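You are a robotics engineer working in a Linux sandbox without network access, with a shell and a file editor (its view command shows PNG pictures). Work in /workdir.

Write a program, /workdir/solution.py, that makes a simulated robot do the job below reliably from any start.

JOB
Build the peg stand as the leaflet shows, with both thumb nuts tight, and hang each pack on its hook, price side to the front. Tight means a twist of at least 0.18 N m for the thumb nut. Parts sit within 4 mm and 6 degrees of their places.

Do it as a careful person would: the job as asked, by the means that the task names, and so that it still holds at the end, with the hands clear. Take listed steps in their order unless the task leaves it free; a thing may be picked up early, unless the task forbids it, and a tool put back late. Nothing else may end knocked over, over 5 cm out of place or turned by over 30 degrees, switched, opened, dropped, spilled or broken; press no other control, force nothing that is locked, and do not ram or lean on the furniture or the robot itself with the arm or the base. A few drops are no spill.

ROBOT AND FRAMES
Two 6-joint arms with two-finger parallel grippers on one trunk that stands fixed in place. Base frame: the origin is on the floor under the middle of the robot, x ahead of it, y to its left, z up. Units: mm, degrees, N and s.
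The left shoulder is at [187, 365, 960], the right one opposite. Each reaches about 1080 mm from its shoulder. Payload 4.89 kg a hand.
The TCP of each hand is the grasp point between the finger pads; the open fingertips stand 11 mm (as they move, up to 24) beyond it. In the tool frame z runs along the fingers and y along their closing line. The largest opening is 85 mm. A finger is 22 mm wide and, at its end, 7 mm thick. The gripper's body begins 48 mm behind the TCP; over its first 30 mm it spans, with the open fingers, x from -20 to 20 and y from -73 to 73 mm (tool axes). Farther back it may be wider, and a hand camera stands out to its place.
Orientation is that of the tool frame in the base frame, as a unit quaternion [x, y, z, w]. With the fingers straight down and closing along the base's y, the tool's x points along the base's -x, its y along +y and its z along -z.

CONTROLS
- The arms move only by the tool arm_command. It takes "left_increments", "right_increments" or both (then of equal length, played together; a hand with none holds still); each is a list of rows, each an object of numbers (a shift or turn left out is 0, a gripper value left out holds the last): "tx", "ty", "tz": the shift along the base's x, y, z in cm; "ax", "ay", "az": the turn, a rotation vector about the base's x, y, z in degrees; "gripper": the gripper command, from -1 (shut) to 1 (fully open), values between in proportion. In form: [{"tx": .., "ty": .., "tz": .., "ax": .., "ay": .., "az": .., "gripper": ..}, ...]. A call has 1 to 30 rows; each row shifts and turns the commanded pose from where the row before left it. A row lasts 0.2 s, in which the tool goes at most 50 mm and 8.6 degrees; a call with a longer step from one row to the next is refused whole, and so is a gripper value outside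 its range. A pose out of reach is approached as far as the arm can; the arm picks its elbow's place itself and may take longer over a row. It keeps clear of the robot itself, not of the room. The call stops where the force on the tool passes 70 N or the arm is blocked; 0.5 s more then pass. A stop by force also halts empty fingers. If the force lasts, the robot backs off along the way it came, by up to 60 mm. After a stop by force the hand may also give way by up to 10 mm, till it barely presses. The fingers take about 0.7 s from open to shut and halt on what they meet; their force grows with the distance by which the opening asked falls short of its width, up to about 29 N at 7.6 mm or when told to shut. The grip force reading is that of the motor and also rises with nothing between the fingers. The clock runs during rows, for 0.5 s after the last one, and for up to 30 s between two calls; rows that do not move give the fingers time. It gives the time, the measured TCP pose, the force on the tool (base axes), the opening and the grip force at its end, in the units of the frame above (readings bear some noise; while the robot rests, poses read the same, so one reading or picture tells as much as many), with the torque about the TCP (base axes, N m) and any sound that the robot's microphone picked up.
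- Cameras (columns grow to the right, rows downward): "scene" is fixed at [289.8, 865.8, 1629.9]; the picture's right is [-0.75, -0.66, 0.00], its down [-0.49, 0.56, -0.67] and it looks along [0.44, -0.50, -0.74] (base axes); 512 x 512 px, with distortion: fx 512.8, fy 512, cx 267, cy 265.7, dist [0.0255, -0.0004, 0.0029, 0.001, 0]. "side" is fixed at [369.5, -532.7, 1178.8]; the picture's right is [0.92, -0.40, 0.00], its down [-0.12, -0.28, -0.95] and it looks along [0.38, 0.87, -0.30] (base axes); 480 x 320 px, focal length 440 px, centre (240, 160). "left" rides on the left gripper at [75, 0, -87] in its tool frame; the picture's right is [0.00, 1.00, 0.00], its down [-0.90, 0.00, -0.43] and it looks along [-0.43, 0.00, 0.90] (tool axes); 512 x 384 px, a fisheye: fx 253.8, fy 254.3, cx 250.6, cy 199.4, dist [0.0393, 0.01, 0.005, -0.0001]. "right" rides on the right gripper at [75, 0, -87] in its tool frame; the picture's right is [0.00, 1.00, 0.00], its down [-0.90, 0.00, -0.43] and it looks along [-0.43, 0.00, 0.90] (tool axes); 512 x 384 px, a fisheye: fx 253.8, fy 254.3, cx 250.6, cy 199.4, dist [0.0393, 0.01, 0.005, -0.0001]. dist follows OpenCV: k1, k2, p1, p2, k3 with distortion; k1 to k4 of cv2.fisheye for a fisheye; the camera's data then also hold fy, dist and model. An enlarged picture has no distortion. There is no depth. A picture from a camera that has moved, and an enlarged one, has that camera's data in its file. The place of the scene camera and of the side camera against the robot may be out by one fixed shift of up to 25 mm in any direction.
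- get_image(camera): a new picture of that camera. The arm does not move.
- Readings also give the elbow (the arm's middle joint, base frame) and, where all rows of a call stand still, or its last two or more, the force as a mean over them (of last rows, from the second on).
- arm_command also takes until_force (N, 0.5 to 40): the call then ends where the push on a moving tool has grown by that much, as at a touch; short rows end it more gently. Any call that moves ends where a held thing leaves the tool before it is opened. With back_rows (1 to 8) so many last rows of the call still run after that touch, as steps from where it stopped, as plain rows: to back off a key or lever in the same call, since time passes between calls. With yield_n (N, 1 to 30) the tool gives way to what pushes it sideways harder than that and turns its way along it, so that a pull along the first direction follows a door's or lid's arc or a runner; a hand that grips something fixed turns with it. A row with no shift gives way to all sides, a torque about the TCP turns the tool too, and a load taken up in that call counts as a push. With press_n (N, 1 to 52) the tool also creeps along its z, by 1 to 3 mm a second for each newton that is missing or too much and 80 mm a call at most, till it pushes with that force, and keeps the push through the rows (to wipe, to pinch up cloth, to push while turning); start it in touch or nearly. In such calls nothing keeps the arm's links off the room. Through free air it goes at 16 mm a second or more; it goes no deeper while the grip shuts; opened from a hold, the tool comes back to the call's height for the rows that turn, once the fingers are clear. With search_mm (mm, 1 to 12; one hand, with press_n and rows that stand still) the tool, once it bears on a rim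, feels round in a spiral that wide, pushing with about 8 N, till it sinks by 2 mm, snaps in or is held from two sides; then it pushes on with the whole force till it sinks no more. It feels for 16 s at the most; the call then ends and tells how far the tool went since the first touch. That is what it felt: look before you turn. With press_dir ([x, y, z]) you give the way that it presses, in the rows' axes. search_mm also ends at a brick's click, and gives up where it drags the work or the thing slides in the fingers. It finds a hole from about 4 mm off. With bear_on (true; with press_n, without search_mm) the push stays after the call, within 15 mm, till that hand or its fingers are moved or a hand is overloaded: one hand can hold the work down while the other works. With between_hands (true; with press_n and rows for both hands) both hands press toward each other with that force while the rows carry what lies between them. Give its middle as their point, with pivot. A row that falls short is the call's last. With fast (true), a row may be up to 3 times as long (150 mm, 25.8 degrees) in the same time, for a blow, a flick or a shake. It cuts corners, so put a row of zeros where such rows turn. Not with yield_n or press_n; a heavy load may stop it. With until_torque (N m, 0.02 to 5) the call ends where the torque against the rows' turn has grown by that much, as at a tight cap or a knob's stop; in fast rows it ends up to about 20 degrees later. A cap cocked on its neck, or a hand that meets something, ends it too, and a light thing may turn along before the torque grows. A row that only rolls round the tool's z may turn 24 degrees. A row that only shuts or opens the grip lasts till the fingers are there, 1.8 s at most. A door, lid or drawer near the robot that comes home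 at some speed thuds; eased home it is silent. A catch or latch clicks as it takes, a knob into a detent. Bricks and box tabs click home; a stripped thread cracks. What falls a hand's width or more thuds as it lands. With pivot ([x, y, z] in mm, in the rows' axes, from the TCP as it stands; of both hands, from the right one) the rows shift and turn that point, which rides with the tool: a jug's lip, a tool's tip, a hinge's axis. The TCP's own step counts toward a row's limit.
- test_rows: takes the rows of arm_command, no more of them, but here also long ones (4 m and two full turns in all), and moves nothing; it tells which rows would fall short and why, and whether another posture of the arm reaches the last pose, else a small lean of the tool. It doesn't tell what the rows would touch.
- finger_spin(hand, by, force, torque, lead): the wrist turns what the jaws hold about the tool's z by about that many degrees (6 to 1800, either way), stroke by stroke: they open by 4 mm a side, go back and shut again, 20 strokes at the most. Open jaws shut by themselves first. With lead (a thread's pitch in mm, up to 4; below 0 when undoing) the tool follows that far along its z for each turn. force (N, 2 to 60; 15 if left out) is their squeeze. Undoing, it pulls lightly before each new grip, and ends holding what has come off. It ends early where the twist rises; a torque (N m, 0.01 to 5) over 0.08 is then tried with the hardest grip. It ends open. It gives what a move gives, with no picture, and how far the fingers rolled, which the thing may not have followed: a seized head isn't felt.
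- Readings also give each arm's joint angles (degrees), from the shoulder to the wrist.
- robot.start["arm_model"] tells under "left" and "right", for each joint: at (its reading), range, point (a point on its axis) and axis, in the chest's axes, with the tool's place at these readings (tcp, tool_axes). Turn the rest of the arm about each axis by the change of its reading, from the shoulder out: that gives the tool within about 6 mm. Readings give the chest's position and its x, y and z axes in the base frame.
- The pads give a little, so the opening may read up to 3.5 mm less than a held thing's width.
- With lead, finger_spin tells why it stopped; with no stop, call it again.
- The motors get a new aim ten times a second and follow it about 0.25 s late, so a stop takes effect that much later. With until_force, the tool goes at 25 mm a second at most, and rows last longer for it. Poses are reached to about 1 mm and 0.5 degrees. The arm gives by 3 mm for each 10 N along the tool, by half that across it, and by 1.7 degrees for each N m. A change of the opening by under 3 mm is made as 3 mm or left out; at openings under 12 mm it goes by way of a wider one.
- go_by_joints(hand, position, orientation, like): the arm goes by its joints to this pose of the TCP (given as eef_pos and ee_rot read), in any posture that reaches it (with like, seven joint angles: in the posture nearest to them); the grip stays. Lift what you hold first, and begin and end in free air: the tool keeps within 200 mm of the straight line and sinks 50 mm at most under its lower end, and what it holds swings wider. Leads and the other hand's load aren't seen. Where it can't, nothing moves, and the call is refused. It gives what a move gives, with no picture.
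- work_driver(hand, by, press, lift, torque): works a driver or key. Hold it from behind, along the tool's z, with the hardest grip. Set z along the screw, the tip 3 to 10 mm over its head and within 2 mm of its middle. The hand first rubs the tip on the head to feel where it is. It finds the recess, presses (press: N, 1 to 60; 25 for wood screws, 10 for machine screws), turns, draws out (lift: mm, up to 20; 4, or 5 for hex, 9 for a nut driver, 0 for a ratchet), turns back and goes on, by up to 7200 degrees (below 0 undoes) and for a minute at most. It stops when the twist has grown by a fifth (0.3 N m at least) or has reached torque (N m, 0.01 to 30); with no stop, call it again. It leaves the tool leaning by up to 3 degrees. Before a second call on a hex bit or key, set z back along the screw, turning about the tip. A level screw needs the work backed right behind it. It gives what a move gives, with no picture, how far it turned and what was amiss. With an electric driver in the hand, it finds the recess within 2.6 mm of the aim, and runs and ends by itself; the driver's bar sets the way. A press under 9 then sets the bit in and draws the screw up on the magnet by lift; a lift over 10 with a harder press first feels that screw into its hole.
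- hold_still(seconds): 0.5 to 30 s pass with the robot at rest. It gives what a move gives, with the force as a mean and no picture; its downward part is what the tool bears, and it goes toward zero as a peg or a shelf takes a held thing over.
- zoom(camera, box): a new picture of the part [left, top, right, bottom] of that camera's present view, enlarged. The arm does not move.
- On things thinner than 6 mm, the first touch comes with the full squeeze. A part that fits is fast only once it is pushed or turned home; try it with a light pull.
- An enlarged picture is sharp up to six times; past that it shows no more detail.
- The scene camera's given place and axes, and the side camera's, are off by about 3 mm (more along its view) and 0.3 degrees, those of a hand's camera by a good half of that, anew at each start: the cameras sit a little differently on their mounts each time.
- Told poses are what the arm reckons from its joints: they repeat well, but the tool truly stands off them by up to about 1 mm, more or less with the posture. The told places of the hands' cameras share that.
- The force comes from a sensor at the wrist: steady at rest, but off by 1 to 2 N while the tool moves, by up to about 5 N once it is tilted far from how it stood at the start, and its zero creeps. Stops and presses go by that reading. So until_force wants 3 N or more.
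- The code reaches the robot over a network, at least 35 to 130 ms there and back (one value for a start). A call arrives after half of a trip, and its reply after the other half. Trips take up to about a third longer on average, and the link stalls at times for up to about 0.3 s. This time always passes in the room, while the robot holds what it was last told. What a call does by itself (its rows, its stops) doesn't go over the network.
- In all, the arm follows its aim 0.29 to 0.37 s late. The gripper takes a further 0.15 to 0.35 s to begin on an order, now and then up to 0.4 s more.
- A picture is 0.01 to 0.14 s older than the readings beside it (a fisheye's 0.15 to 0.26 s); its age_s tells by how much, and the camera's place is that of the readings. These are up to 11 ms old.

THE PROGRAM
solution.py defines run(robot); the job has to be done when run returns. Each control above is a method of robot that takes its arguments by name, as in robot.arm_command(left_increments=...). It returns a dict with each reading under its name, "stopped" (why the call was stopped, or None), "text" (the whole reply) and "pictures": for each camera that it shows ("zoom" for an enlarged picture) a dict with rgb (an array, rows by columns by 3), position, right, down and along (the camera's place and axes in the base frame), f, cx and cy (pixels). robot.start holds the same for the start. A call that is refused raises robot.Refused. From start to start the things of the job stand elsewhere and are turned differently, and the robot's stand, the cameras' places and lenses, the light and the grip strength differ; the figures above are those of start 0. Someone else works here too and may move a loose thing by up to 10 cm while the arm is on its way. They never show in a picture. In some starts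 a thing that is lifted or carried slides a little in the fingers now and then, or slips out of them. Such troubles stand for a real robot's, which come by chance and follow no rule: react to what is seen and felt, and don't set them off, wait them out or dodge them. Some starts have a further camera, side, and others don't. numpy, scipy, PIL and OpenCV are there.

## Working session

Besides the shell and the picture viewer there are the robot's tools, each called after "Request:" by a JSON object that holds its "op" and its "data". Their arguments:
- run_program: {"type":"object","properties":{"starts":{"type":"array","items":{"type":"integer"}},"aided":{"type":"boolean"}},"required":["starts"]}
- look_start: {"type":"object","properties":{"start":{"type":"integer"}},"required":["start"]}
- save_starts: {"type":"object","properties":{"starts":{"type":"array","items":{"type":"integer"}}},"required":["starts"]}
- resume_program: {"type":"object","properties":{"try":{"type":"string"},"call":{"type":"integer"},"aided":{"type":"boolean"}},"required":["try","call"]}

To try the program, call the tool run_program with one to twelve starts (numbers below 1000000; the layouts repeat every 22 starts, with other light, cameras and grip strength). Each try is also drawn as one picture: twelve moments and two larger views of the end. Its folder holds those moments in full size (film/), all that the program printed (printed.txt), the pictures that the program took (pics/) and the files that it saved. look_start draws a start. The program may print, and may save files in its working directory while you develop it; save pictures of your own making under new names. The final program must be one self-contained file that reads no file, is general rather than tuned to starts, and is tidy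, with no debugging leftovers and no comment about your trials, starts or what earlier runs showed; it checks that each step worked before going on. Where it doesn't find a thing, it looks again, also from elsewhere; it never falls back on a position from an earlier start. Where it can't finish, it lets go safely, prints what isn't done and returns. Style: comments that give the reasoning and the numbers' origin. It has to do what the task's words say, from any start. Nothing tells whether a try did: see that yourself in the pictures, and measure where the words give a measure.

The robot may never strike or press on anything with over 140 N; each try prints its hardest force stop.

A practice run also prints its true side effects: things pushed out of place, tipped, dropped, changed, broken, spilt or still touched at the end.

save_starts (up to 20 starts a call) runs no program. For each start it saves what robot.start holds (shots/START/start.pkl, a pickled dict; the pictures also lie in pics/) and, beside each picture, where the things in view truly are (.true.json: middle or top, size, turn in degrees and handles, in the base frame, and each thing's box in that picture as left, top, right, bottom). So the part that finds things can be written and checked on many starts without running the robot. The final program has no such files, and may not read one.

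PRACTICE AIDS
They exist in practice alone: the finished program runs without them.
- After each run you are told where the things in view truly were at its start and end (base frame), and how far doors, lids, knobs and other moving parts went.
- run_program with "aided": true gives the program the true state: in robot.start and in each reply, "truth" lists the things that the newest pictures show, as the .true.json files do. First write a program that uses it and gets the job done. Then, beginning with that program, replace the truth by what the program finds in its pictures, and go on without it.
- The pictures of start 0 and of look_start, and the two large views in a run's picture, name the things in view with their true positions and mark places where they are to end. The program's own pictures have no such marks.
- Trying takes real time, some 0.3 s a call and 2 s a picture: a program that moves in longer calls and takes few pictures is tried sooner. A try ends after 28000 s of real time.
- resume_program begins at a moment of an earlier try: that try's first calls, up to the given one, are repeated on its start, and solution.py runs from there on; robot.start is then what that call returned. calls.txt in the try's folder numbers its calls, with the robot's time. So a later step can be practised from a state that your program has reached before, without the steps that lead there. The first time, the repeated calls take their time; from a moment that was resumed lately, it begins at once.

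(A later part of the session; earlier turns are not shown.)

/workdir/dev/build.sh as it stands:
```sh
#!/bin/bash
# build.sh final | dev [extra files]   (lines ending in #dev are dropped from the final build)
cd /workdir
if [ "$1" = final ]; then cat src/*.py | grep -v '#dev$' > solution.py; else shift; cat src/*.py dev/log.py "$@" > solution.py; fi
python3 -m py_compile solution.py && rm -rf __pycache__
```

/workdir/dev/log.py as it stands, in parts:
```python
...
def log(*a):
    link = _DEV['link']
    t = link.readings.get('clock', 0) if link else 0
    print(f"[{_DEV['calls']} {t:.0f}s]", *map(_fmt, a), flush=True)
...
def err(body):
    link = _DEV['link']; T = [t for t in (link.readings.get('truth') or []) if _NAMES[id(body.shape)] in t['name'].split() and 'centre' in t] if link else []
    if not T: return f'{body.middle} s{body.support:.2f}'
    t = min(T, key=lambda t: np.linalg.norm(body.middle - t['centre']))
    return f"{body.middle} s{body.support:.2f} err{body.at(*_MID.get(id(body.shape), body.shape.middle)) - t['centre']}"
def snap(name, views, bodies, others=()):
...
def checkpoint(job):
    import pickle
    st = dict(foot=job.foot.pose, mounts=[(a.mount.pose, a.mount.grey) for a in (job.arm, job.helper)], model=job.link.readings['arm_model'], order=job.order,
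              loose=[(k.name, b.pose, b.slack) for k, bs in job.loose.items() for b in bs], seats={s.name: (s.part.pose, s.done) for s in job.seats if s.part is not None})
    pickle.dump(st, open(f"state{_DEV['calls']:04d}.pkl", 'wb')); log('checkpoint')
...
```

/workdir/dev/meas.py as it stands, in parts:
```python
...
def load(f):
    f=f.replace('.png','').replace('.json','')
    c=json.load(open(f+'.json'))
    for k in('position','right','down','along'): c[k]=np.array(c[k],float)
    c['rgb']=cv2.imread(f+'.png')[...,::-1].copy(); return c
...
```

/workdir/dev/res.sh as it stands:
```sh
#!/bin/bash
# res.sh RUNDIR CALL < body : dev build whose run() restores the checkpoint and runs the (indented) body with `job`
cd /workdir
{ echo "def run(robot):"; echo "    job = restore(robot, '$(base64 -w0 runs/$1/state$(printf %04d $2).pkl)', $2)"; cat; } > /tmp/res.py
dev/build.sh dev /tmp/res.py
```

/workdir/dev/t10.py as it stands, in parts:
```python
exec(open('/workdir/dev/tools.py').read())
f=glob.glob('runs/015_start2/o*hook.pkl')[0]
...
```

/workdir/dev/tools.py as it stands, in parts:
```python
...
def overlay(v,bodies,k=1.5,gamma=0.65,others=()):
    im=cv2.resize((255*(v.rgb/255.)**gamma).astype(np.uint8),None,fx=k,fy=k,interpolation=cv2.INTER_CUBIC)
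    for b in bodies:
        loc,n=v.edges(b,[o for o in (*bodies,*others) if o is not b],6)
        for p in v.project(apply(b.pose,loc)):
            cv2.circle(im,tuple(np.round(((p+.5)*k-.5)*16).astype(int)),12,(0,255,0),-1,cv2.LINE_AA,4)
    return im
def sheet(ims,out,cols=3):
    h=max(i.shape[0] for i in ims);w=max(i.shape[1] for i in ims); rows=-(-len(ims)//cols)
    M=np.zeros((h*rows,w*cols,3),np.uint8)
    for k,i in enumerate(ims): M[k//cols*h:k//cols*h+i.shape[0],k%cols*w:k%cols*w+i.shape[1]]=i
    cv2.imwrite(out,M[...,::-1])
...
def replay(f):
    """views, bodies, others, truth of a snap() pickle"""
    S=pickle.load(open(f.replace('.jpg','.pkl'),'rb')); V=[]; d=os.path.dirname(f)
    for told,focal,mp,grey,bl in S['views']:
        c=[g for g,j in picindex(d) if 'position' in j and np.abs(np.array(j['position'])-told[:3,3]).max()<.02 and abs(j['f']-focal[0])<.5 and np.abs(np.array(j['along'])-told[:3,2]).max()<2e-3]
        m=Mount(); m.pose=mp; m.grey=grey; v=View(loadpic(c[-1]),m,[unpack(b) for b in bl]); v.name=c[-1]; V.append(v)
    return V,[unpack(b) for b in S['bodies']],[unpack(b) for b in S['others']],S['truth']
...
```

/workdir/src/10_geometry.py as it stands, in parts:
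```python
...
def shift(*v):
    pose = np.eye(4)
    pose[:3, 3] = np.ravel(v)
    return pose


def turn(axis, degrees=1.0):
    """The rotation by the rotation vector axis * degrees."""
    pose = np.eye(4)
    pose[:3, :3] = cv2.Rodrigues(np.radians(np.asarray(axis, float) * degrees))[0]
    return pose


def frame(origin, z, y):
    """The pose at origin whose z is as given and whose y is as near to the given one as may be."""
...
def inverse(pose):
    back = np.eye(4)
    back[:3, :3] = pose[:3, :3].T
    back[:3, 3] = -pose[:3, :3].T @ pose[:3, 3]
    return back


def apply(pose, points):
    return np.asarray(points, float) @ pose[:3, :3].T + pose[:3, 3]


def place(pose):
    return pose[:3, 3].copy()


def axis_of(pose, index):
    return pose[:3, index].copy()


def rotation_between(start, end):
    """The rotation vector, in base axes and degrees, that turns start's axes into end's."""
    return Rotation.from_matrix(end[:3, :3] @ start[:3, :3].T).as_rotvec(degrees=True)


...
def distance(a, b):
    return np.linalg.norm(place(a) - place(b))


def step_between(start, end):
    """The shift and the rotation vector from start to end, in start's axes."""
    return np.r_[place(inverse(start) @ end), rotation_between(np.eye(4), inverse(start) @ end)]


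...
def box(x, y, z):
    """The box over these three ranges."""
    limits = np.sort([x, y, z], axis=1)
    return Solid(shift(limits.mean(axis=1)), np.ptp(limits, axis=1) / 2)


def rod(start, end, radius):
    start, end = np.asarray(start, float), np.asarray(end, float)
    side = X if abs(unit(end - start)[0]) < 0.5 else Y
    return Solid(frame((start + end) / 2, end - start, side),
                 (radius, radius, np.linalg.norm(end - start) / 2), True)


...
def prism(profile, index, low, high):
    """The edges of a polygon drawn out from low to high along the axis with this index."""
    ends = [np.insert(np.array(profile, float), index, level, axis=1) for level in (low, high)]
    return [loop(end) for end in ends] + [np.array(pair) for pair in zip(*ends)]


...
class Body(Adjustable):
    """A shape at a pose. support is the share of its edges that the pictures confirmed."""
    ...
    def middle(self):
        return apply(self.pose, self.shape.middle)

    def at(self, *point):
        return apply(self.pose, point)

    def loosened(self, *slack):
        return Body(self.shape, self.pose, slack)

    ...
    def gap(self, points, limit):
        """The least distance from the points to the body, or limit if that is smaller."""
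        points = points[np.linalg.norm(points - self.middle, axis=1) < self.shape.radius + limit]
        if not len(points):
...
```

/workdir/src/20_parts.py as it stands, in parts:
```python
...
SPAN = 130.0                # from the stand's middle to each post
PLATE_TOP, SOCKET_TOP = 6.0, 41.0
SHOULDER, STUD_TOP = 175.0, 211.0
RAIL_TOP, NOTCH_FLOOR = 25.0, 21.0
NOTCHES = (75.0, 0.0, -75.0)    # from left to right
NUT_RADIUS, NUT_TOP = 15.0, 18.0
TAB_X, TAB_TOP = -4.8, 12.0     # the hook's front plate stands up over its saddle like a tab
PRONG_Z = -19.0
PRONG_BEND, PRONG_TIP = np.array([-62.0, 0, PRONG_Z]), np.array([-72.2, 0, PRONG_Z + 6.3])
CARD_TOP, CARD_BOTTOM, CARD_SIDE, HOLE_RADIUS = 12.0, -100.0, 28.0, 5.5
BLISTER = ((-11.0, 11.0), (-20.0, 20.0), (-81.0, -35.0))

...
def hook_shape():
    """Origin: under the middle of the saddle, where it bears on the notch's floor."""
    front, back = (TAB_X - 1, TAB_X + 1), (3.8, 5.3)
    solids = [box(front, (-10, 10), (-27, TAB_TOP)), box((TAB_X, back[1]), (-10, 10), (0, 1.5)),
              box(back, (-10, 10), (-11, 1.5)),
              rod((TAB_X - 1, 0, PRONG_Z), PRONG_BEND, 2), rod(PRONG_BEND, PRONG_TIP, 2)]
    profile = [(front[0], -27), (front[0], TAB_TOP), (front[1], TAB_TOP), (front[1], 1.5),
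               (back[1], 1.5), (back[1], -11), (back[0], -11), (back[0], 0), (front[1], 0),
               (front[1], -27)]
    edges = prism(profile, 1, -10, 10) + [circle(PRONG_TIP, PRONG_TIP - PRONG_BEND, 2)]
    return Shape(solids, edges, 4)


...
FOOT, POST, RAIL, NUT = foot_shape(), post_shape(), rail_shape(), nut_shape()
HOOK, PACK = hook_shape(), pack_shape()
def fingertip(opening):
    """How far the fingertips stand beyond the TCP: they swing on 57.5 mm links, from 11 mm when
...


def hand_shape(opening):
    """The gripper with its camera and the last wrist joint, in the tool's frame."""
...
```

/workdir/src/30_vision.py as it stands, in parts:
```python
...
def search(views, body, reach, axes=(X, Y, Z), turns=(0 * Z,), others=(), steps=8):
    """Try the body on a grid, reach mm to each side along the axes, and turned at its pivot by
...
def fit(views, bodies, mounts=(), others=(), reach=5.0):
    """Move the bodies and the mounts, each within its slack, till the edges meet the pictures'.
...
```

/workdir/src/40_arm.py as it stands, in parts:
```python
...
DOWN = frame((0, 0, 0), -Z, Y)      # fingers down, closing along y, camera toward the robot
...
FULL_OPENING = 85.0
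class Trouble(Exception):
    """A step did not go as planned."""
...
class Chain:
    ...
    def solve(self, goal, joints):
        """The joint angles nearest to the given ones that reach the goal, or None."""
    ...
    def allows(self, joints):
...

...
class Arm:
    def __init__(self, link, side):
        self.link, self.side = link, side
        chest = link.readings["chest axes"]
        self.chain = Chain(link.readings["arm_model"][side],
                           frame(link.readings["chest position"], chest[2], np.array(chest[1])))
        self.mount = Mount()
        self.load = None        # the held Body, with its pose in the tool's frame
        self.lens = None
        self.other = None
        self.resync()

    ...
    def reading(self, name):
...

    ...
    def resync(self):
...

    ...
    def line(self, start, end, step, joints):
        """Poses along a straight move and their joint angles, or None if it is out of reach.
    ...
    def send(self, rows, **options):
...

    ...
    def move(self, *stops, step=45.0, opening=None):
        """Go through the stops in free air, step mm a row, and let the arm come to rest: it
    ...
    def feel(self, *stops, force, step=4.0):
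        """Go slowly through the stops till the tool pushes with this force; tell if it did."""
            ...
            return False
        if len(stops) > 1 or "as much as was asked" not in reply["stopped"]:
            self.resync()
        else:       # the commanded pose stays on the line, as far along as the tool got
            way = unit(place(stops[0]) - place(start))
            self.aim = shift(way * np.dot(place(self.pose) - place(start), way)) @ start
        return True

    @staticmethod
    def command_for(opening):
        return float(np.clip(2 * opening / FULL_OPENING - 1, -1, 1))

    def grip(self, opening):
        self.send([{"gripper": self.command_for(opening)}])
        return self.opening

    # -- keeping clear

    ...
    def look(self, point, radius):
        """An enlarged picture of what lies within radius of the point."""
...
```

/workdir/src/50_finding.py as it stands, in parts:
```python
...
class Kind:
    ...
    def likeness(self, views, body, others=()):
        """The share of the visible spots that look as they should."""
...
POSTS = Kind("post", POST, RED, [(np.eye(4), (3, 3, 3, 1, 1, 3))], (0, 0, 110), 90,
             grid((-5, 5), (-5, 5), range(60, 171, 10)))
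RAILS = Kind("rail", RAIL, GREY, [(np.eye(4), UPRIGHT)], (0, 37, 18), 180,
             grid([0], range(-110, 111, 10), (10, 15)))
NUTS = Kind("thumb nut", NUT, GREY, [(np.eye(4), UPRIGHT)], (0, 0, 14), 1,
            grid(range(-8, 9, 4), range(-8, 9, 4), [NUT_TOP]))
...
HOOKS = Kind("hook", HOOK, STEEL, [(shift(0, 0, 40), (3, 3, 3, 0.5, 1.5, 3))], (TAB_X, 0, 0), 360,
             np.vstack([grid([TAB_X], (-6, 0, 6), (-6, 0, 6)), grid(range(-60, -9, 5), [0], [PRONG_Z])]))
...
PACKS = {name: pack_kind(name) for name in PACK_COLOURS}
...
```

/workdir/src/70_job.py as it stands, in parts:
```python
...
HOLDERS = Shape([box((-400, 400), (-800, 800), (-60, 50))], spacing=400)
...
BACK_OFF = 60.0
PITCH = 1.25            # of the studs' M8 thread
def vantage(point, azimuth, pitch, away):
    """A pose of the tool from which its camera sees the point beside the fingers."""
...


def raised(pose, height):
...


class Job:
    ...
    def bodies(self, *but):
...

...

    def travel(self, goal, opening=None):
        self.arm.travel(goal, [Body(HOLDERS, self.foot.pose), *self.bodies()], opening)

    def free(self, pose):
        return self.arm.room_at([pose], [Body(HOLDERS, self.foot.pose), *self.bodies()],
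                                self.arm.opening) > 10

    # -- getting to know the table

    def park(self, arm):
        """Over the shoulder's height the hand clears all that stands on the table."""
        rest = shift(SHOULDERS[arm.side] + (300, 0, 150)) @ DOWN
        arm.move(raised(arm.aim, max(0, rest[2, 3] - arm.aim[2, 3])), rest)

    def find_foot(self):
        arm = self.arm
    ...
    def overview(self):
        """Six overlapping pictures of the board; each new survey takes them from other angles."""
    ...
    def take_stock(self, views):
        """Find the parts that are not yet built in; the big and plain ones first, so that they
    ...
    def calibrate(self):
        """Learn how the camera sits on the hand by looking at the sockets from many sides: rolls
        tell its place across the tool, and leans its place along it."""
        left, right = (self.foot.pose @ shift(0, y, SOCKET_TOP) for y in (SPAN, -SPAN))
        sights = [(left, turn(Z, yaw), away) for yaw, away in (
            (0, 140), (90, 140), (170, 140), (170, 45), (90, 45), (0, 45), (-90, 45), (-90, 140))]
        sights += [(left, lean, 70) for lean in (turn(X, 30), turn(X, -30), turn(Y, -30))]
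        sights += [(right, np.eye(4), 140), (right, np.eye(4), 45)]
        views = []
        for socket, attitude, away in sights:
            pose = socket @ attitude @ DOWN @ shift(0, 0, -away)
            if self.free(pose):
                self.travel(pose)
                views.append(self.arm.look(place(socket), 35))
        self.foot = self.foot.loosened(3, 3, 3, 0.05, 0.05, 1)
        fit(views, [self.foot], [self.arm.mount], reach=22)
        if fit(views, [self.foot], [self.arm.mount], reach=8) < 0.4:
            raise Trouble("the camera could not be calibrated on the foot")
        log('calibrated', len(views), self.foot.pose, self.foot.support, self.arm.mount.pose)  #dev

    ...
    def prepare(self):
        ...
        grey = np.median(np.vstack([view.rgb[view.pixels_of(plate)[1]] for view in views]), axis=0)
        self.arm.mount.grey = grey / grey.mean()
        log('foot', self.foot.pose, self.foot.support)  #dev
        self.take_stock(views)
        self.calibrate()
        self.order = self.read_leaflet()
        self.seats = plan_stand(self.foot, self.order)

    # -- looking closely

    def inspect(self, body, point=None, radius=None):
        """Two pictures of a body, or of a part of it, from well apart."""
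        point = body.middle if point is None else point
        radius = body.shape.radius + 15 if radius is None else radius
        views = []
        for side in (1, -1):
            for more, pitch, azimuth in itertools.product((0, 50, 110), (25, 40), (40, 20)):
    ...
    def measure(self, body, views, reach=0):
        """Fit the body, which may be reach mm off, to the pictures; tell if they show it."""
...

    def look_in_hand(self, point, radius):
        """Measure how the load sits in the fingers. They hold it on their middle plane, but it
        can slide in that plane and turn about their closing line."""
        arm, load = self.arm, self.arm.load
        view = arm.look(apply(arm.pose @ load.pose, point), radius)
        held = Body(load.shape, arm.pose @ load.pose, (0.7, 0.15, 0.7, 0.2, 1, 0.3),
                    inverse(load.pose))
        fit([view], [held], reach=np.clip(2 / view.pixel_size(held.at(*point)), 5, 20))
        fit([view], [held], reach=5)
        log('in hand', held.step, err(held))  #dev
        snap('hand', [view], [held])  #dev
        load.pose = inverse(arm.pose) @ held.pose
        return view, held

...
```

View /workdir/v/a.png

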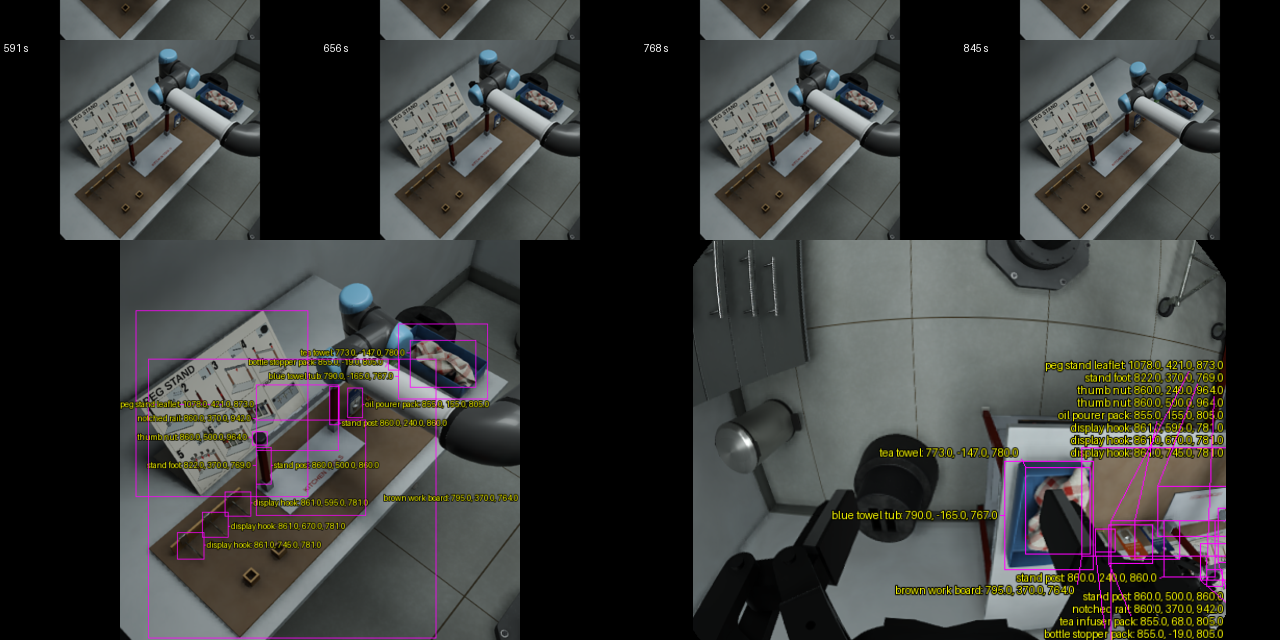

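```bash
cd /workdir && python3 - <<'E'
p='src/20_parts.py'; s=open(p).read()
s=s.replace("NUT_RADIUS, NUT_TOP = 15.0, 18.0","NUT_RADIUS, NUT_TOP = 15.15, 18.0")
s=s.replace("TAB_X, TAB_TOP = -4.8, 12.0 ","TAB_X, TAB_TOP = -4.8, 10.7 ")
s=s.replace("PRONG_Z = -19.0","PRONG_Z = -18.4").replace("np.array([-62.0, 0, PRONG_Z]), np.array([-72.2, 0, PRONG_Z + 6.3])","np.array([-61.7, 0, PRONG_Z]), np.array([-72.4, 0, PRONG_Z + 6.1])")
a=s.index("    front, back = (TAB_X"); b=s.index("    edges = prism(profile, 1")
s=s[:a]+'''    front, back, low, saddle, lip = (TAB_X - 0.8, TAB_X + 0.8), (4.0, 5.5), -26.3, 2.1, -9.0
    solids = [box(front, (-10, 10), (low, TAB_TOP)), box((TAB_X, back[1]), (-10, 10), (0, saddle)),
              box(back, (-10, 10), (lip, saddle)),
              rod((front[0], 0, PRONG_Z), PRONG_BEND, 2), rod(PRONG_BEND, PRONG_TIP, 2)]
    profile = [(front[0], low), (front[0], TAB_TOP), (front[1], TAB_TOP), (front[1], saddle),
               (back[1], saddle), (back[1], lip), (back[0], lip), (back[0], 0), (front[1], 0),
               (front[1], low)]
'''+s[b:]
s=s.replace("((-11.0, 11.0), (-20.0, 20.0), (-81.0, -35.0))","((-11.0, 11.0), (-20.0, 20.0), (-81.0, -35.0))")
open(p,'w').write(s)

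p='src/40_arm.py'; s=open(p).read()
s=s.replace("""        self.lens = None
        self.other = None""","""        self.grasp = None       # how it was taken
        self.lens = None
        self.other = None""")
a=s.index("    @staticmethod\n    def command_for"); b=s.index("    # -- looking")
s=s[:a]+'''    def roll(self, degrees, sink=0.0, **options):
        """Turn the upright tool about the vertical, in rows of the 24 degrees that a pure roll
        may have, while it sinks by some mm. Tells if the turn was completed."""
        count = int(abs(degrees) // 24) + 1
        reply = self.send([{"az": float(degrees) / count, "tz": -float(sink) / 10 / count}] * count
                          + [{}], **options)
        self.resync()
        return not reply["stopped"]

    @staticmethod
    def command_for(opening):
        return float(np.clip(2 * opening / FULL_OPENING - 1, -1, 1))

    def grip(self, opening):
        self.send([{"gripper": self.command_for(opening)}])
        return self.opening

    # -- keeping clear

    def gaps(self, poses, postures, obstacles, opening, limit=20.0):
        """For each obstacle the least gap, up to limit, that hand, load and forearm leave."""
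        skin = hand_shape(opening).skin
        if self.load is not None:
            skin = np.vstack([skin, apply(self.load.pose, self.load.shape.skin)])
        points = np.vstack([apply(pose, skin) for pose in poses])
        # The forearm and the wrist are some 55 mm in radius.
        spine = np.vstack([self.chain.spine(joints) for joints in postures])
        return np.array([min(body.gap(points, limit), body.gap(spine, limit + 55) - 55)
                         for body in obstacles])

    def room_at(self, poses, obstacles, opening):
        """The gaps along a move that begins at the first pose; -inf if it is out of reach."""
        joints = self.chain.solve(poses[0], self.joints)
        if joints is not None:
            joints[-1] = (joints[-1] + 180) % 360 - 180
        path = self.path(poses[1:], 8, poses[0], joints) if self.chain.allows(joints) else None
        return np.array([-np.inf]) if path is None else self.gaps(*path, obstacles, opening)

    def travel(self, goal, obstacles, opening=None):
        """Go to the goal by the shortest route that comes no nearer to anything than its ends
        do: straight, or up, across and down, with the high corners drawn toward the robot where
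        the reach or an overhang asks for that."""
        widest, ends = max(self.opening, opening or 0), (self.aim, goal)
        needed = np.minimum(self.gaps([self.aim], [self.joints], obstacles, widest),
                            self.room_at([goal], obstacles, widest)) - 1.5
        if needed.min() == -np.inf:
            raise Trouble("a pose is out of the arm's reach")
        top = max(pose[2, 3] for pose in ends)
        routes = [[goal]] + [
            [shift(-back, 0, top + rise - pose[2, 3]) @ pose for back, pose in zip(backs, ends)]
            + [goal] for rise in (0, 40, 80, 130, 180, 240)
            for backs in itertools.product((0, 50, 110, 190), repeat=2)]
        routes.sort(key=lambda stops: sum(map(distance, [self.aim] + stops, stops)))
        for stops in routes:
            if all((self.room_at([stop], obstacles, widest) >= needed).all() for stop in stops):
                path = self.path(stops, 15)
                if path and (self.gaps(*path, obstacles, widest) >= needed).all():
                    return self.move(*stops, opening=opening)
        raise Trouble("there is no clear way for the arm")

'''+s[b:]
open(p,'w').write(s)
E
cat > src/60_stand.py <<'E'


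# ----------------------------------------------------------------------------------------------
# How the parts are held, and where they go.
# ----------------------------------------------------------------------------------------------

class Grasp:
    """The tool's pose in a part's frame, the part's width there, and how far to open for it."""

    def __init__(self, pose, width, opening, cost=0.0):
        self.pose, self.width, self.opening, self.cost = pose, width, opening, cost


def grasps(point, approach, closing, width, opening, leans=(0,), cost=0.0):
    """Grasps with the camera on either side, leaning about the closing line by each of leans.

    The point is where the fingertips' leading corner ends; they are 22 mm wide."""
    return [Grasp(shift(point) @ turn(closing, lean) @ frame((0, 0, 0), approach, side * closing)
                  @ shift(0, 0, -fingertip(width) - 11 * np.tan(np.radians(abs(lean)))),
                  width, opening, cost + 2 * abs(lean)) for lean in leans for side in (1, -1)]


def blister_grasps(face):
    return [grasp for lean in range(-40, 41, 10)
            for grasp in grasps((face * 2.5, 0, -58), -face * X, Y, 40, 52, [lean], 60)]


# The fingertips stay 4 mm or more over whatever lies under them: the board, the foot's plate
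# beside a rail, the rail under a nut, the rail's teeth beside a hook. A card is pinched at a top
# corner, which leaves its hole free, or taken by its blister, which cannot buckle.
GRASPS = {
    POST: grasps(Z * (SHOULDER - 31), -Z, Y, 16, 40),
    RAIL: grasps(Z * 5, -Z, X, 6, 26) + grasps(Z * 9, -Z, X, 6, 20, cost=40),
    NUT: grasps(Z * 4, -Z, Y, 30, 50) + grasps(Z * 4, -Z, Y, 30, 38, cost=40),
    HOOK: grasps((TAB_X, 0, 4.1), -Z, X, 2, 17),
    PACK: [*grasps((0, 19.5, -4), -Z, X, 2, 16, (0, -10, -20)),
           *grasps((0, -19.5, -4), -Z, X, 2, 16, (0, 10, 20), 10),
           *blister_grasps(-1), *blister_grasps(1)],
}
# Seen from above in the leaflet, the cards hang 34 mm in front of the rail's middle.
HANGING = np.array([-34, 0, PRONG_Z + 2 - HOLE_RADIUS])
# The way of a card's hole along the prong, in the hook's frame.
THREADING = [PRONG_TIP - 16 * X, PRONG_TIP, PRONG_BEND, np.array([HANGING[0], 0, PRONG_Z]), HANGING]
NUT_TRAVEL = 7.0        # from where a nut rests on the stud's tip down to the rail


class Seat:
    """A place in the finished stand.

    base: the seats that have to be filled first. where: gives the pose in which a part is let go
    there. entry: how far above that pose it first meets the stand. mouth: the point of the part,
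    in its own frame, that does so. play: how far above that pose it may stop and yet be home;
    more than half of the lowest step on which it could stand instead.
    """

    def __init__(self, name, kind, base, where, entry=0.0, mouth=(0, 0, 0), play=5.0):
        self.name, self.kind, self.base, self.where = name, kind, base, where
        self.entry, self.mouth, self.play = entry, mouth, play
        self.part, self.done, self.stale = None, False, False

    def way_in(self):
        """The part's poses from free air to its place."""
        if self.kind.shape is PACK:
            return [self.where() @ shift(point - HANGING) for point in THREADING]
        return [shift(0, 0, self.entry + 30) @ self.where(), self.where()]


def plan_stand(foot, order):
    """The seats in the leaflet's order. Each pose comes from the parts below as last measured."""
    def level(point, height, along):
        return frame(np.r_[point[:2], foot.at(0, 0, PLATE_TOP + height)[2]], Z, along)

    def stud(post):
        return post.part.at(0, 0, STUD_TOP)

    def post_pose(y):
        return foot.pose @ shift(0, y, PLATE_TOP)

    def rail_pose():
        left, right = map(stud, posts)
        return level((left + right) / 2, SHOULDER, left - right)

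    def nut_pose(post):
        return level(stud(post), SHOULDER + RAIL_TOP + NUT_TRAVEL, axis_of(foot.pose, 1))

    def hook_pose(y):
        along = axis_of(rail.part.pose, 1)
        along *= np.sign(along @ axis_of(foot.pose, 1))
        return level(place(rail.part.pose) + y * along, SHOULDER + NOTCH_FLOOR, along)

    def pack_pose(hook):
        return frame(hook.part.at(*HANGING), Z, axis_of(hook.where(), 1))

    sides = {"left": SPAN, "right": -SPAN}
    posts = [Seat(f"{side} post", POSTS, [], functools.partial(post_pose, y),
                  SOCKET_TOP - PLATE_TOP) for side, y in sides.items()]
    rail = Seat("rail", RAILS, posts, rail_pose, STUD_TOP - SHOULDER, (0, 0, NOTCH_FLOOR))
    nuts = [Seat(f"{side} thumb nut", NUTS, [post, rail], functools.partial(nut_pose, post), 4,
                 play=2.8) for side, post in zip(sides, posts)]
    hooks = [Seat(f"{side} hook", HOOKS, [rail], functools.partial(hook_pose, y), 31,
                  (-20, 0, -10), 2.8) for side, y in zip(("left", "middle", "right"), NOTCHES)]
    packs = [Seat(f"{colour} pack", PACKS[colour], [hook], functools.partial(pack_pose, hook))
             for colour, hook in zip(order, hooks)]
    return posts + [rail] + nuts + hooks + packs
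E
python3 - <<'E'
p='/workdir/src/70_job.py'; s=open(p).read()
a=s.index("    def travel(self, goal"); b=s.index("    # -- getting to know")
s=s[:a]+'''    def travel(self, goal, opening=None, arm=None):
        (arm or self.arm).travel(goal, [Body(HOLDERS, self.foot.pose), *self.bodies()], opening)

    def free(self, pose, arm=None):
        arm = arm or self.arm
        return arm.room_at([pose], [Body(HOLDERS, self.foot.pose), *self.bodies()],
                           arm.opening).min() > 10

'''+s[b:]
s=s.replace('''        sights += [(left, lean, 70) for lean in (turn(X, 30), turn(X, -30), turn(Y, -30))]
        sights += [(right, np.eye(4), 140), (right, np.eye(4), 45)]
''','''        sights += [(socket, turn(Z, azimuth) @ turn(Y, -28), 90)
                   for socket, azimuth in ((left, -80), (left, -40), (left, 40), (right, 80),
                                           (right, 40), (right, -40))]
        sights += [(right, np.eye(4), 140), (right, np.eye(4), 45)]
''')
a=s.index("    def look_in_hand")
s=s[:a]+'''    def measure_load(self, views):
        """Measure how the load sits in the fingers. They hold it on their middle plane, but it
        can slide in that plane and turn about their closing line."""
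        arm, others = self.arm, self.bodies()
        x, y, z = arm.pose[:3, :3].T
        held = Body(arm.load.shape, arm.pose @ arm.load.pose, (0.7, 0.15, 0.7, 0.2, 1, 0.3),
                    inverse(arm.load.pose) @ shift(0, 0, 15))
        # From one turn to the next, the far end of the load moves by 3 mm.
        step = np.degrees(3 / (np.linalg.norm(held.middle - place(arm.pose)) + held.shape.radius))
        search(views, held, 12, (x, z), np.outer(step * np.arange(-6, 7), y), others, 8)
        search(views, held, 3, (x, z), np.outer(step / 3 * np.arange(-3, 4), y), others, 6)
        found = held.step  #dev
        held.guess = held.pose
        fit(views, [held], others=others, reach=8)
        fit(views, [held], others=others, reach=4)
        log('in hand', found[[0, 2, 4]], step_between(arm.pose @ shift(0, 0, 15), held.pose @ held.pivot), err(held))  #dev
        snap('hand', views, [held], others)  #dev
        if held.support < 0.25:
            raise Trouble("the part is not to be seen in the hand")
        arm.load.pose = inverse(arm.pose) @ held.pose

    def look_at_load(self, point, radius):
        arm = self.arm
        return arm.look(apply(arm.pose @ arm.load.pose, point), radius)

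    # -- fetching

    def way_out(self, body, pose):
        """The tool's poses from a grasp into free air."""
        for seat in self.seats:
            if seat.kind.shape is body.shape is PACK and seat.base[0].part is not None:
                hook = seat.base[0].part
                hole = apply(inverse(hook.pose), place(body.pose))
                if PRONG_TIP[0] < hole[0] < 0 and np.hypot(hole[1], hole[2] - PRONG_Z) < 10:
                    return [shift(hook.at(*point) - place(body.pose)) @ pose
                            for point in [(hole[0], 0, PRONG_Z), *THREADING[2::-1]]]
        return [raised(pose, 20), raised(pose, 20) @ shift(0, 0, -45)]

    def choose_grasp(self, body, kind, way):
        """The easiest grasp with which the body can be taken and brought along the way, or None.
        The body is given that one of its like poses that goes with the grasp."""
        options, obstacles = [], self.obstacles(body)
        for spin in range(0, 360, max(kind.symmetry, 30)):
            for grasp in GRASPS[body.shape]:
                ends = body.pose @ turn(Z, spin) @ grasp.pose, way[-1] @ grasp.pose
                twist = sum(np.linalg.norm(rotation_between(DOWN, end)) for end in ends)
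                if all(axis_of(end, 2)[2] < -0.3 for end in ends):
                    options.append((grasp.cost + twist / 4, spin, grasp, *ends))
        back = shift(0, 0, -BACK_OFF)
        for _, spin, grasp, start, end in sorted(options, key=lambda option: option[0]):
            moves = ([start @ back, start, *self.way_out(body, start)],
                     [*(pose @ grasp.pose for pose in way), end @ back])
            if all(self.arm.room_at(move, obstacles, grasp.opening).min() > -0.5 for move in moves):
                body.pose = body.pose @ turn(Z, spin)
                return grasp
        return None

    def locate(self, seat):
        """A loose part for the seat, measured closely, and the pictures of it."""
        kind = seat.kind
        if not self.loose[kind]:
            self.take_stock(self.overview())
        if not self.loose[kind]:
            raise Trouble(f"no {kind.name} is to be seen")
        body = min(self.loose[kind], key=lambda body: distance(body.pose, seat.where()))
        views = self.inspect(body)
        seen = self.measure(body, views, 12)
        log('inspected', seat.name, err(body), kind.likeness(views, body, self.bodies(body)))  #dev
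        snap('inspect', views, [body], self.bodies())  #dev
        if not seen:
            self.loose[kind] = []
            raise Trouble(f"the {kind.name} is no longer where it was")
        return body, views

    def take(self, body, kind, grasp, views):
        arm = self.arm
        self.travel(body.pose @ grasp.pose @ shift(0, 0, -BACK_OFF), grasp.opening)
        # The last look comes right before the grasp, in case the part was moved meanwhile.
        view = arm.look(body.middle, body.shape.radius + 10)
        self.measure(body, [*views, view])
        still_there = fit([view], [Body(body.shape, body.pose)], others=self.bodies(body))
        log('hover', still_there, err(body))  #dev
        snap('hover', [view], [body], self.bodies())  #dev
        if still_there < 0.25:
            raise Trouble(f"the {kind.name} is no longer where it was")
        pose = body.pose @ grasp.pose
        arm.move(pose @ shift(0, 0, -BACK_OFF + 15))
        if arm.feel(pose, force=5):
            raise Trouble(f"the fingers met something on their way to the {kind.name}")
        width = arm.grip(0)
        log('gripped', width, pose)  #dev
        if not grasp.width - max(1, grasp.width / 10) < width < grasp.width + 2:
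            raise Trouble(f"the fingers did not close on the {kind.name}")
        way = self.way_out(body, arm.aim)
        self.loose[kind].remove(body)
        arm.load, arm.grasp = Body(body.shape, inverse(arm.pose) @ body.pose), grasp
        arm.move(*way, step=6)

    def fetch(self, seat):
        body, views = self.locate(seat)
        grasp = self.choose_grasp(body, seat.kind, seat.way_in())
        if grasp is None:
            raise Trouble(f"there is no room to take the {seat.kind.name}")
        self.take(body, seat.kind, grasp, views)

    # -- building in

    def holding_at(self, pose):
        """The tool's pose that brings its load to this one."""
        return pose @ inverse(self.arm.load.pose)

    def lower_into(self, seat):
        """Lower the load into its seat. Where it stands on a rim, try again a little aside."""
        arm, shape = self.arm, seat.kind.shape
        self.travel(self.holding_at(seat.way_in()[0]))
        self.measure_load([self.look_at_load(shape.middle, min(shape.radius + 10, 90))])
        arm.move(self.holding_at(raised(seat.where(), seat.entry + 5)), step=15)
        self.measure_load([self.look_at_load(seat.mouth, 50)])
        for miss in [(0, 0)] + [radius * np.array([np.cos(angle), np.sin(angle)])
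                                for radius in (1, 2) for angle in np.radians(range(0, 360, 60))]:
            target = shift(*miss, 0) @ seat.where()
            arm.move(self.holding_at(raised(target, seat.entry + 3)), step=10)
            touched = arm.feel(self.holding_at(raised(target, -4)), force=5, step=2.5)
            short = (arm.pose @ arm.load.pose)[2, 3] - target[2, 3]
            log('peck', np.array(miss, float), touched, short, arm.reading('wrist_force'))  #dev
            if not touched:
                raise Trouble(f"the {seat.name} meets nothing where it should sit")
            if short < seat.play:
                return
        raise Trouble(f"the {seat.name} does not go home")

    def watch_load(self, hook):
        """The gripping hand sees a card only edge-on, so the other one looks at it from the side.
        The stand in the same pictures tells exactly where that hand's camera is."""
        helper, stand = self.helper, [seat.part for seat in self.seats if seat.done]
        stand = [Body(part.shape, part.pose) for part in stand if part.shape is not PACK]
        held = Body(PACK, self.arm.pose @ self.arm.load.pose)
        views = [helper.look(hook.at(-50, 0, -45), 95)]
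        for reach in (14, 5):
            fit(views, stand, [helper.mount], [held, self.foot], reach)
        log('helper', helper.mount.pose, [round(float(b.support), 2) for b in stand])  #dev
        snap('helper', views, stand, [held])  #dev
        self.measure_load(views)

    def hang(self, hook, way):
        """Thread the held pack onto the hook's prong."""
        arm = self.arm
        self.travel(self.holding_at(way[0] @ shift(-20, 0, 0)))
        self.travel(vantage(hook.at(-50, 0, -45), 45, 55, 300), arm=self.helper)
        self.watch_load(hook)
        for _ in range(3):
            arm.move(self.holding_at(way[0]), step=10)
            self.watch_load(hook)
            arm.move(self.holding_at(way[0]), step=10)
            if not arm.feel(*map(self.holding_at, way[1:-1]), force=4, step=2):
                self.watch_load(hook)
                arm.move(self.holding_at(way[-1]), step=2)
                return
        raise Trouble("the pack does not go onto the prong")

    def let_go(self):
        arm = self.arm
        body = Body(arm.load.shape, arm.pose @ arm.load.pose)
        arm.grip(arm.grasp.opening)
        arm.load = None
        arm.move(arm.aim @ shift(0, 0, -BACK_OFF), step=12)
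        return body

    def check(self, seat):
        """Measure the part in a seat. One that is out of place counts as loose again."""
        part = seat.part = seat.part.loosened(1.5, 1.5, 1, 1, 1, 2)
        views = self.inspect(part)
        seen = self.measure(part, views, 8)
        off = step_between(seat.where(), part.pose)
        log('check', seat.name, seen, off, err(part))  #dev
        snap('check', views, [part], self.bodies())  #dev
        seat.stale = False

    def twist(self, count):
        """The torque with which the hand turns clockwise, as the mean of some readings."""
        readings = [self.arm.reading("torque")[2]]
        for _ in range(count - 1):
            self.arm.send([{}])
            readings.append(self.arm.reading("torque")[2])
        return np.mean(readings)

    def tighten(self, seat):
        """Turn the nut down in strokes over the whole range of the wrist, then in small steps
        till the twist that the wrist holds is half again as much as is asked."""
        arm, nut, grasp = self.arm, seat.part, GRASPS[NUT][0]
        pose = shift(place(nut.pose)) @ grasp.pose
        lowest = (raised(seat.where(), -NUT_TRAVEL) @ grasp.pose)[2, 3]
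        self.travel(raised(pose, 30), 38)
        if arm.feel(pose, force=5):
            raise Trouble("the fingers met something on their way to the nut")
        zero, twist = self.twist(5), 0
        for _ in range(12):
            arm.roll(165 - arm.joints[-1])
            width = arm.grip(0)
            if abs(width - grasp.width) > 2:
                raise Trouble("the fingers did not close on the thumb nut")
            while twist < 0.28 and arm.joints[-1] > -160:
                left = arm.joints[-1] + 165
                if twist < 0.06 and arm.roll(-left, min(left * PITCH / 360, arm.aim[2, 3] - lowest),
                                             until_torque=0.1):
                    break
                # A stop by torque relaxes the wrist, and the twist then grows by 0.01 a degree.
                arm.roll(-np.clip((0.31 - twist) / 0.012, 3, 12))
                twist = self.twist(3) - zero
                log('  more', arm.joints[-1], twist)  #dev
            log('stroke', width, arm.joints[-1], place(arm.pose), arm.reading('wrist_force'))  #dev
            arm.grip(38)
            if twist >= 0.28:
                break
        arm.move(raised(arm.aim, BACK_OFF), step=20)
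        nut.pose = raised(seat.where(), -NUT_TRAVEL)
        for other in self.seats:        # the twist swings the rail and the other post a little
            other.stale = other.part is not None
        if twist < 0.28:
            raise Trouble(f"the {seat.name} does not get tight")

    def fill(self, seat):
        for base in seat.base:
            if base.stale:
                self.check(base)
        self.fetch(seat)
        if seat.kind.shape is PACK:
            self.hang(seat.base[0].part, seat.way_in())
        else:
            self.lower_into(seat)
        seat.part = self.let_go()
        if seat.kind.shape is PACK:
            self.park(self.helper)
        self.check(seat)
        if seat.kind is NUTS:
            self.tighten(seat)
        seat.done = True


def run(robot):
    job = Job(robot)
    job.prepare()
    checkpoint(job)  #dev
    for seat in job.seats:
        job.fill(seat)
        checkpoint(job)  #dev
'''
open(p,'w').write(s)
E
dev/res.sh 014_start2 502 <<'E'
    for seat in job.seats[:5]: seat.stale = True
    for seat in job.seats[5:]:
        job.fill(seat); checkpoint(job)
E
```

```text
(no output)
```

Request:
{"op": "resume_program", "data": {"try": "014_start2", "call": 502, "aided": true}}

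```text
start 2: the program crashed; ended at 942 s after 57 calls; force stops 0; side effects: ps hook is still touched; picture: runs/016_start2/film.png
truly, at the start (base frame, mm): stand post middle [710.0, 700.0, 854.0], turned -90.0 degrees; stand post middle [710.0, 610.0, 854.0], turned -90.0 degrees; notched rail middle [731.0, 362.0, 761.0], turned 92.0 degrees; display hook middle [861.0, 745.0, 781.0], turned -90.0 degrees; tea infuser pack middle [855.0, 68.0, 805.0], turned -90.0 degrees; display hook middle [861.0, 670.0, 781.0], turned -90.0 degrees; bottle stopper pack middle [855.0, -19.0, 805.0], turned -90.0 degrees; display hook middle [861.0, 595.0, 781.0], turned -90.0 degrees; oil pourer pack middle [855.0, 155.0, 805.0], turned -90.0 degrees; thumb nut middle [715.0, 130.0, 758.0], turned -90.0 degrees; thumb nut middle [710.0, 64.0, 758.0], turned 40.0 degrees; tea towel middle [773.0, -147.0, 780.0], its own corners [[745.0, -114.0, 745.0], [868.0, -192.0, 745.0], [837.0, -108.0, 745.0], [672.0, -121.0, 745.0]], 17% lying open; blue towel tub middle [790.0, -165.0, 767.0], turned -90.0 degrees
truly, at the end (base frame, mm): stand post middle [860.0, 240.0, 860.0], turned -92.0 degrees; stand post middle [860.0, 500.0, 860.0], turned -92.0 degrees; notched rail middle [860.0, 370.0, 942.0], turned -90.0 degrees; display hook middle [861.0, 745.0, 781.0], turned -90.0 degrees; tea infuser pack middle [855.0, 68.0, 805.0], turned -90.0 degrees; display hook middle [861.0, 670.0, 781.0], turned -90.0 degrees; bottle stopper pack middle [855.0, -19.0, 805.0], turned -90.0 degrees; display hook middle [827.0, 441.0, 950.0], turned -90.0 degrees; oil pourer pack middle [855.0, 155.0, 805.0], turned -90.0 degrees; thumb nut middle [860.0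, 500.0, 964.0], turned -111.0 degrees; thumb nut middle [860.0, 240.0, 964.0], turned 37.0 degrees; stand foot middle [822.0, 370.0, 769.0], turned -90.0 degrees; brown work board middle [795.0, 370.0, 764.0], turned -90.0 degrees; peg stand leaflet middle [1078.0, 421.0, 873.0], turned -89.0 degrees
[507 803s] check rail True [ 0.   0.   0.9 -0.1 -0.9 -0.1] [859.9 369.5 943. ] s0.78 err[-0.1 -0.5  1. ]
[519 820s] stock orange pack [854.1  66.9 804.9] s0.80 err[-0.9 -1.1 -0.1];
[519 820s] stock green pack [855.9 -20.3 807.7] s0.85 err[ 0.9 -1.3  2.7];
[519 820s] stock blue pack [855.6 154.  808.5] s0.77 err[ 0.6 -1.   3.5];
[519 820s] stock hook [860.2 595.7 781.5] s0.64 err[-0.8  0.7  0.5]; [860.2 668.9 784. ] s0.60 err[-0.8 -1.1  3. ]; [862.6 743.9 783.6] s0.58 err[ 1.6 -1.1  2.6];
[523 852s] inspected left hook [861.6 594.5 781.6] s0.60 err[ 0.6 -0.5  0.6] 0.98
[525 856s] hover 0.56 [861.2 594.6 781.9] s0.58 err[ 0.2 -0.4  0.9]
[528 863s] gripped 2.40 [889.8 594.7 818.4]r[126.7 127.3   0.6]
[531 870s] in hand [ 1.  -1.  -1.9] [ 0.9  0.  -0.9 -0.  -1.6 -0.1] [ 825.1  445.  1004.5] s0.69 err[ 0.1 -0.   1.5]
[533 873s] in hand [ 4.5 -0.5 -8.5] [ 4.7 -0.1 -0.4  0.1 -8.2 -0.1] [826.2 446.2 979.4] s0.61 err[0.2 1.2 2.4]
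[535 878s] peck [0. 0.] True 8.93 [-0.7 -1.1  1.7]
[537 883s] peck [1. 0.] True 9.03 [-0.6 -1.   1.4]
[539 889s] peck [0.5 0.9] True 4.89 [-0.6  0.   1.2]
[541 894s] peck [-0.5  0.9] True 8.30 [-0.4 -0.3  0.6]
[543 899s] peck [-1.  0.] True 8.89 [ 0.5 -1.3  1.2]
[545 905s] peck [-0.5 -0.9] True 8.89 [-0.2 -0.7  1.3]
[547 910s] peck [ 0.5 -0.9] True 8.99 [-0.7 -1.1  1.3]
[549 915s] peck [2. 0.] True 9.19 [-1.9 -0.7  1.3]
[551 921s] peck [1.  1.7] True 4.99 [-0.8 -0.5  1.4]
[553 926s] peck [-1.   1.7] True 4.89 [ 0.3 -0.3  2. ]
[555 931s] peck [-2.  0.] True 12.79 [ 1.9  0.6 -0.5]
[557 937s] peck [-1.  -1.7] True 8.89 [ 0.  -0.8  1.6]
[559 942s] peck [ 1.  -1.7] True 8.99 [-0.7 -0.8  1.9]
Traceback (most recent call last):
  File "solution.py", line 1693, in run
    job.fill(seat); checkpoint(job)
    ~~~~~~~~^^^^^^
  File "solution.py", line 1606, in fill
    self.lower_into(seat)
    ~~~~~~~~~~~~~~~^^^^^^
  File "solution.py", line 1506, in lower_into
    raise Trouble(f"the {seat.name} does not go home")
<run_path>.Trouble: the left hook does not go home
```

```bash
cd /workdir && python3 - <<'E'
exec(open('/workdir/dev/tools.py').read())
ims=[]
for n in (531,533):
    V,B,O,T=replay(f'runs/016_start2/o{n:04d}_hand.pkl'); v=V[0]
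    ims+=[overlay(v,[],1.5,.55),overlay(v,B,1.5,.55,O)]
sheet(ims,'v/a.png',2)
E
```

```text
(no output)
```

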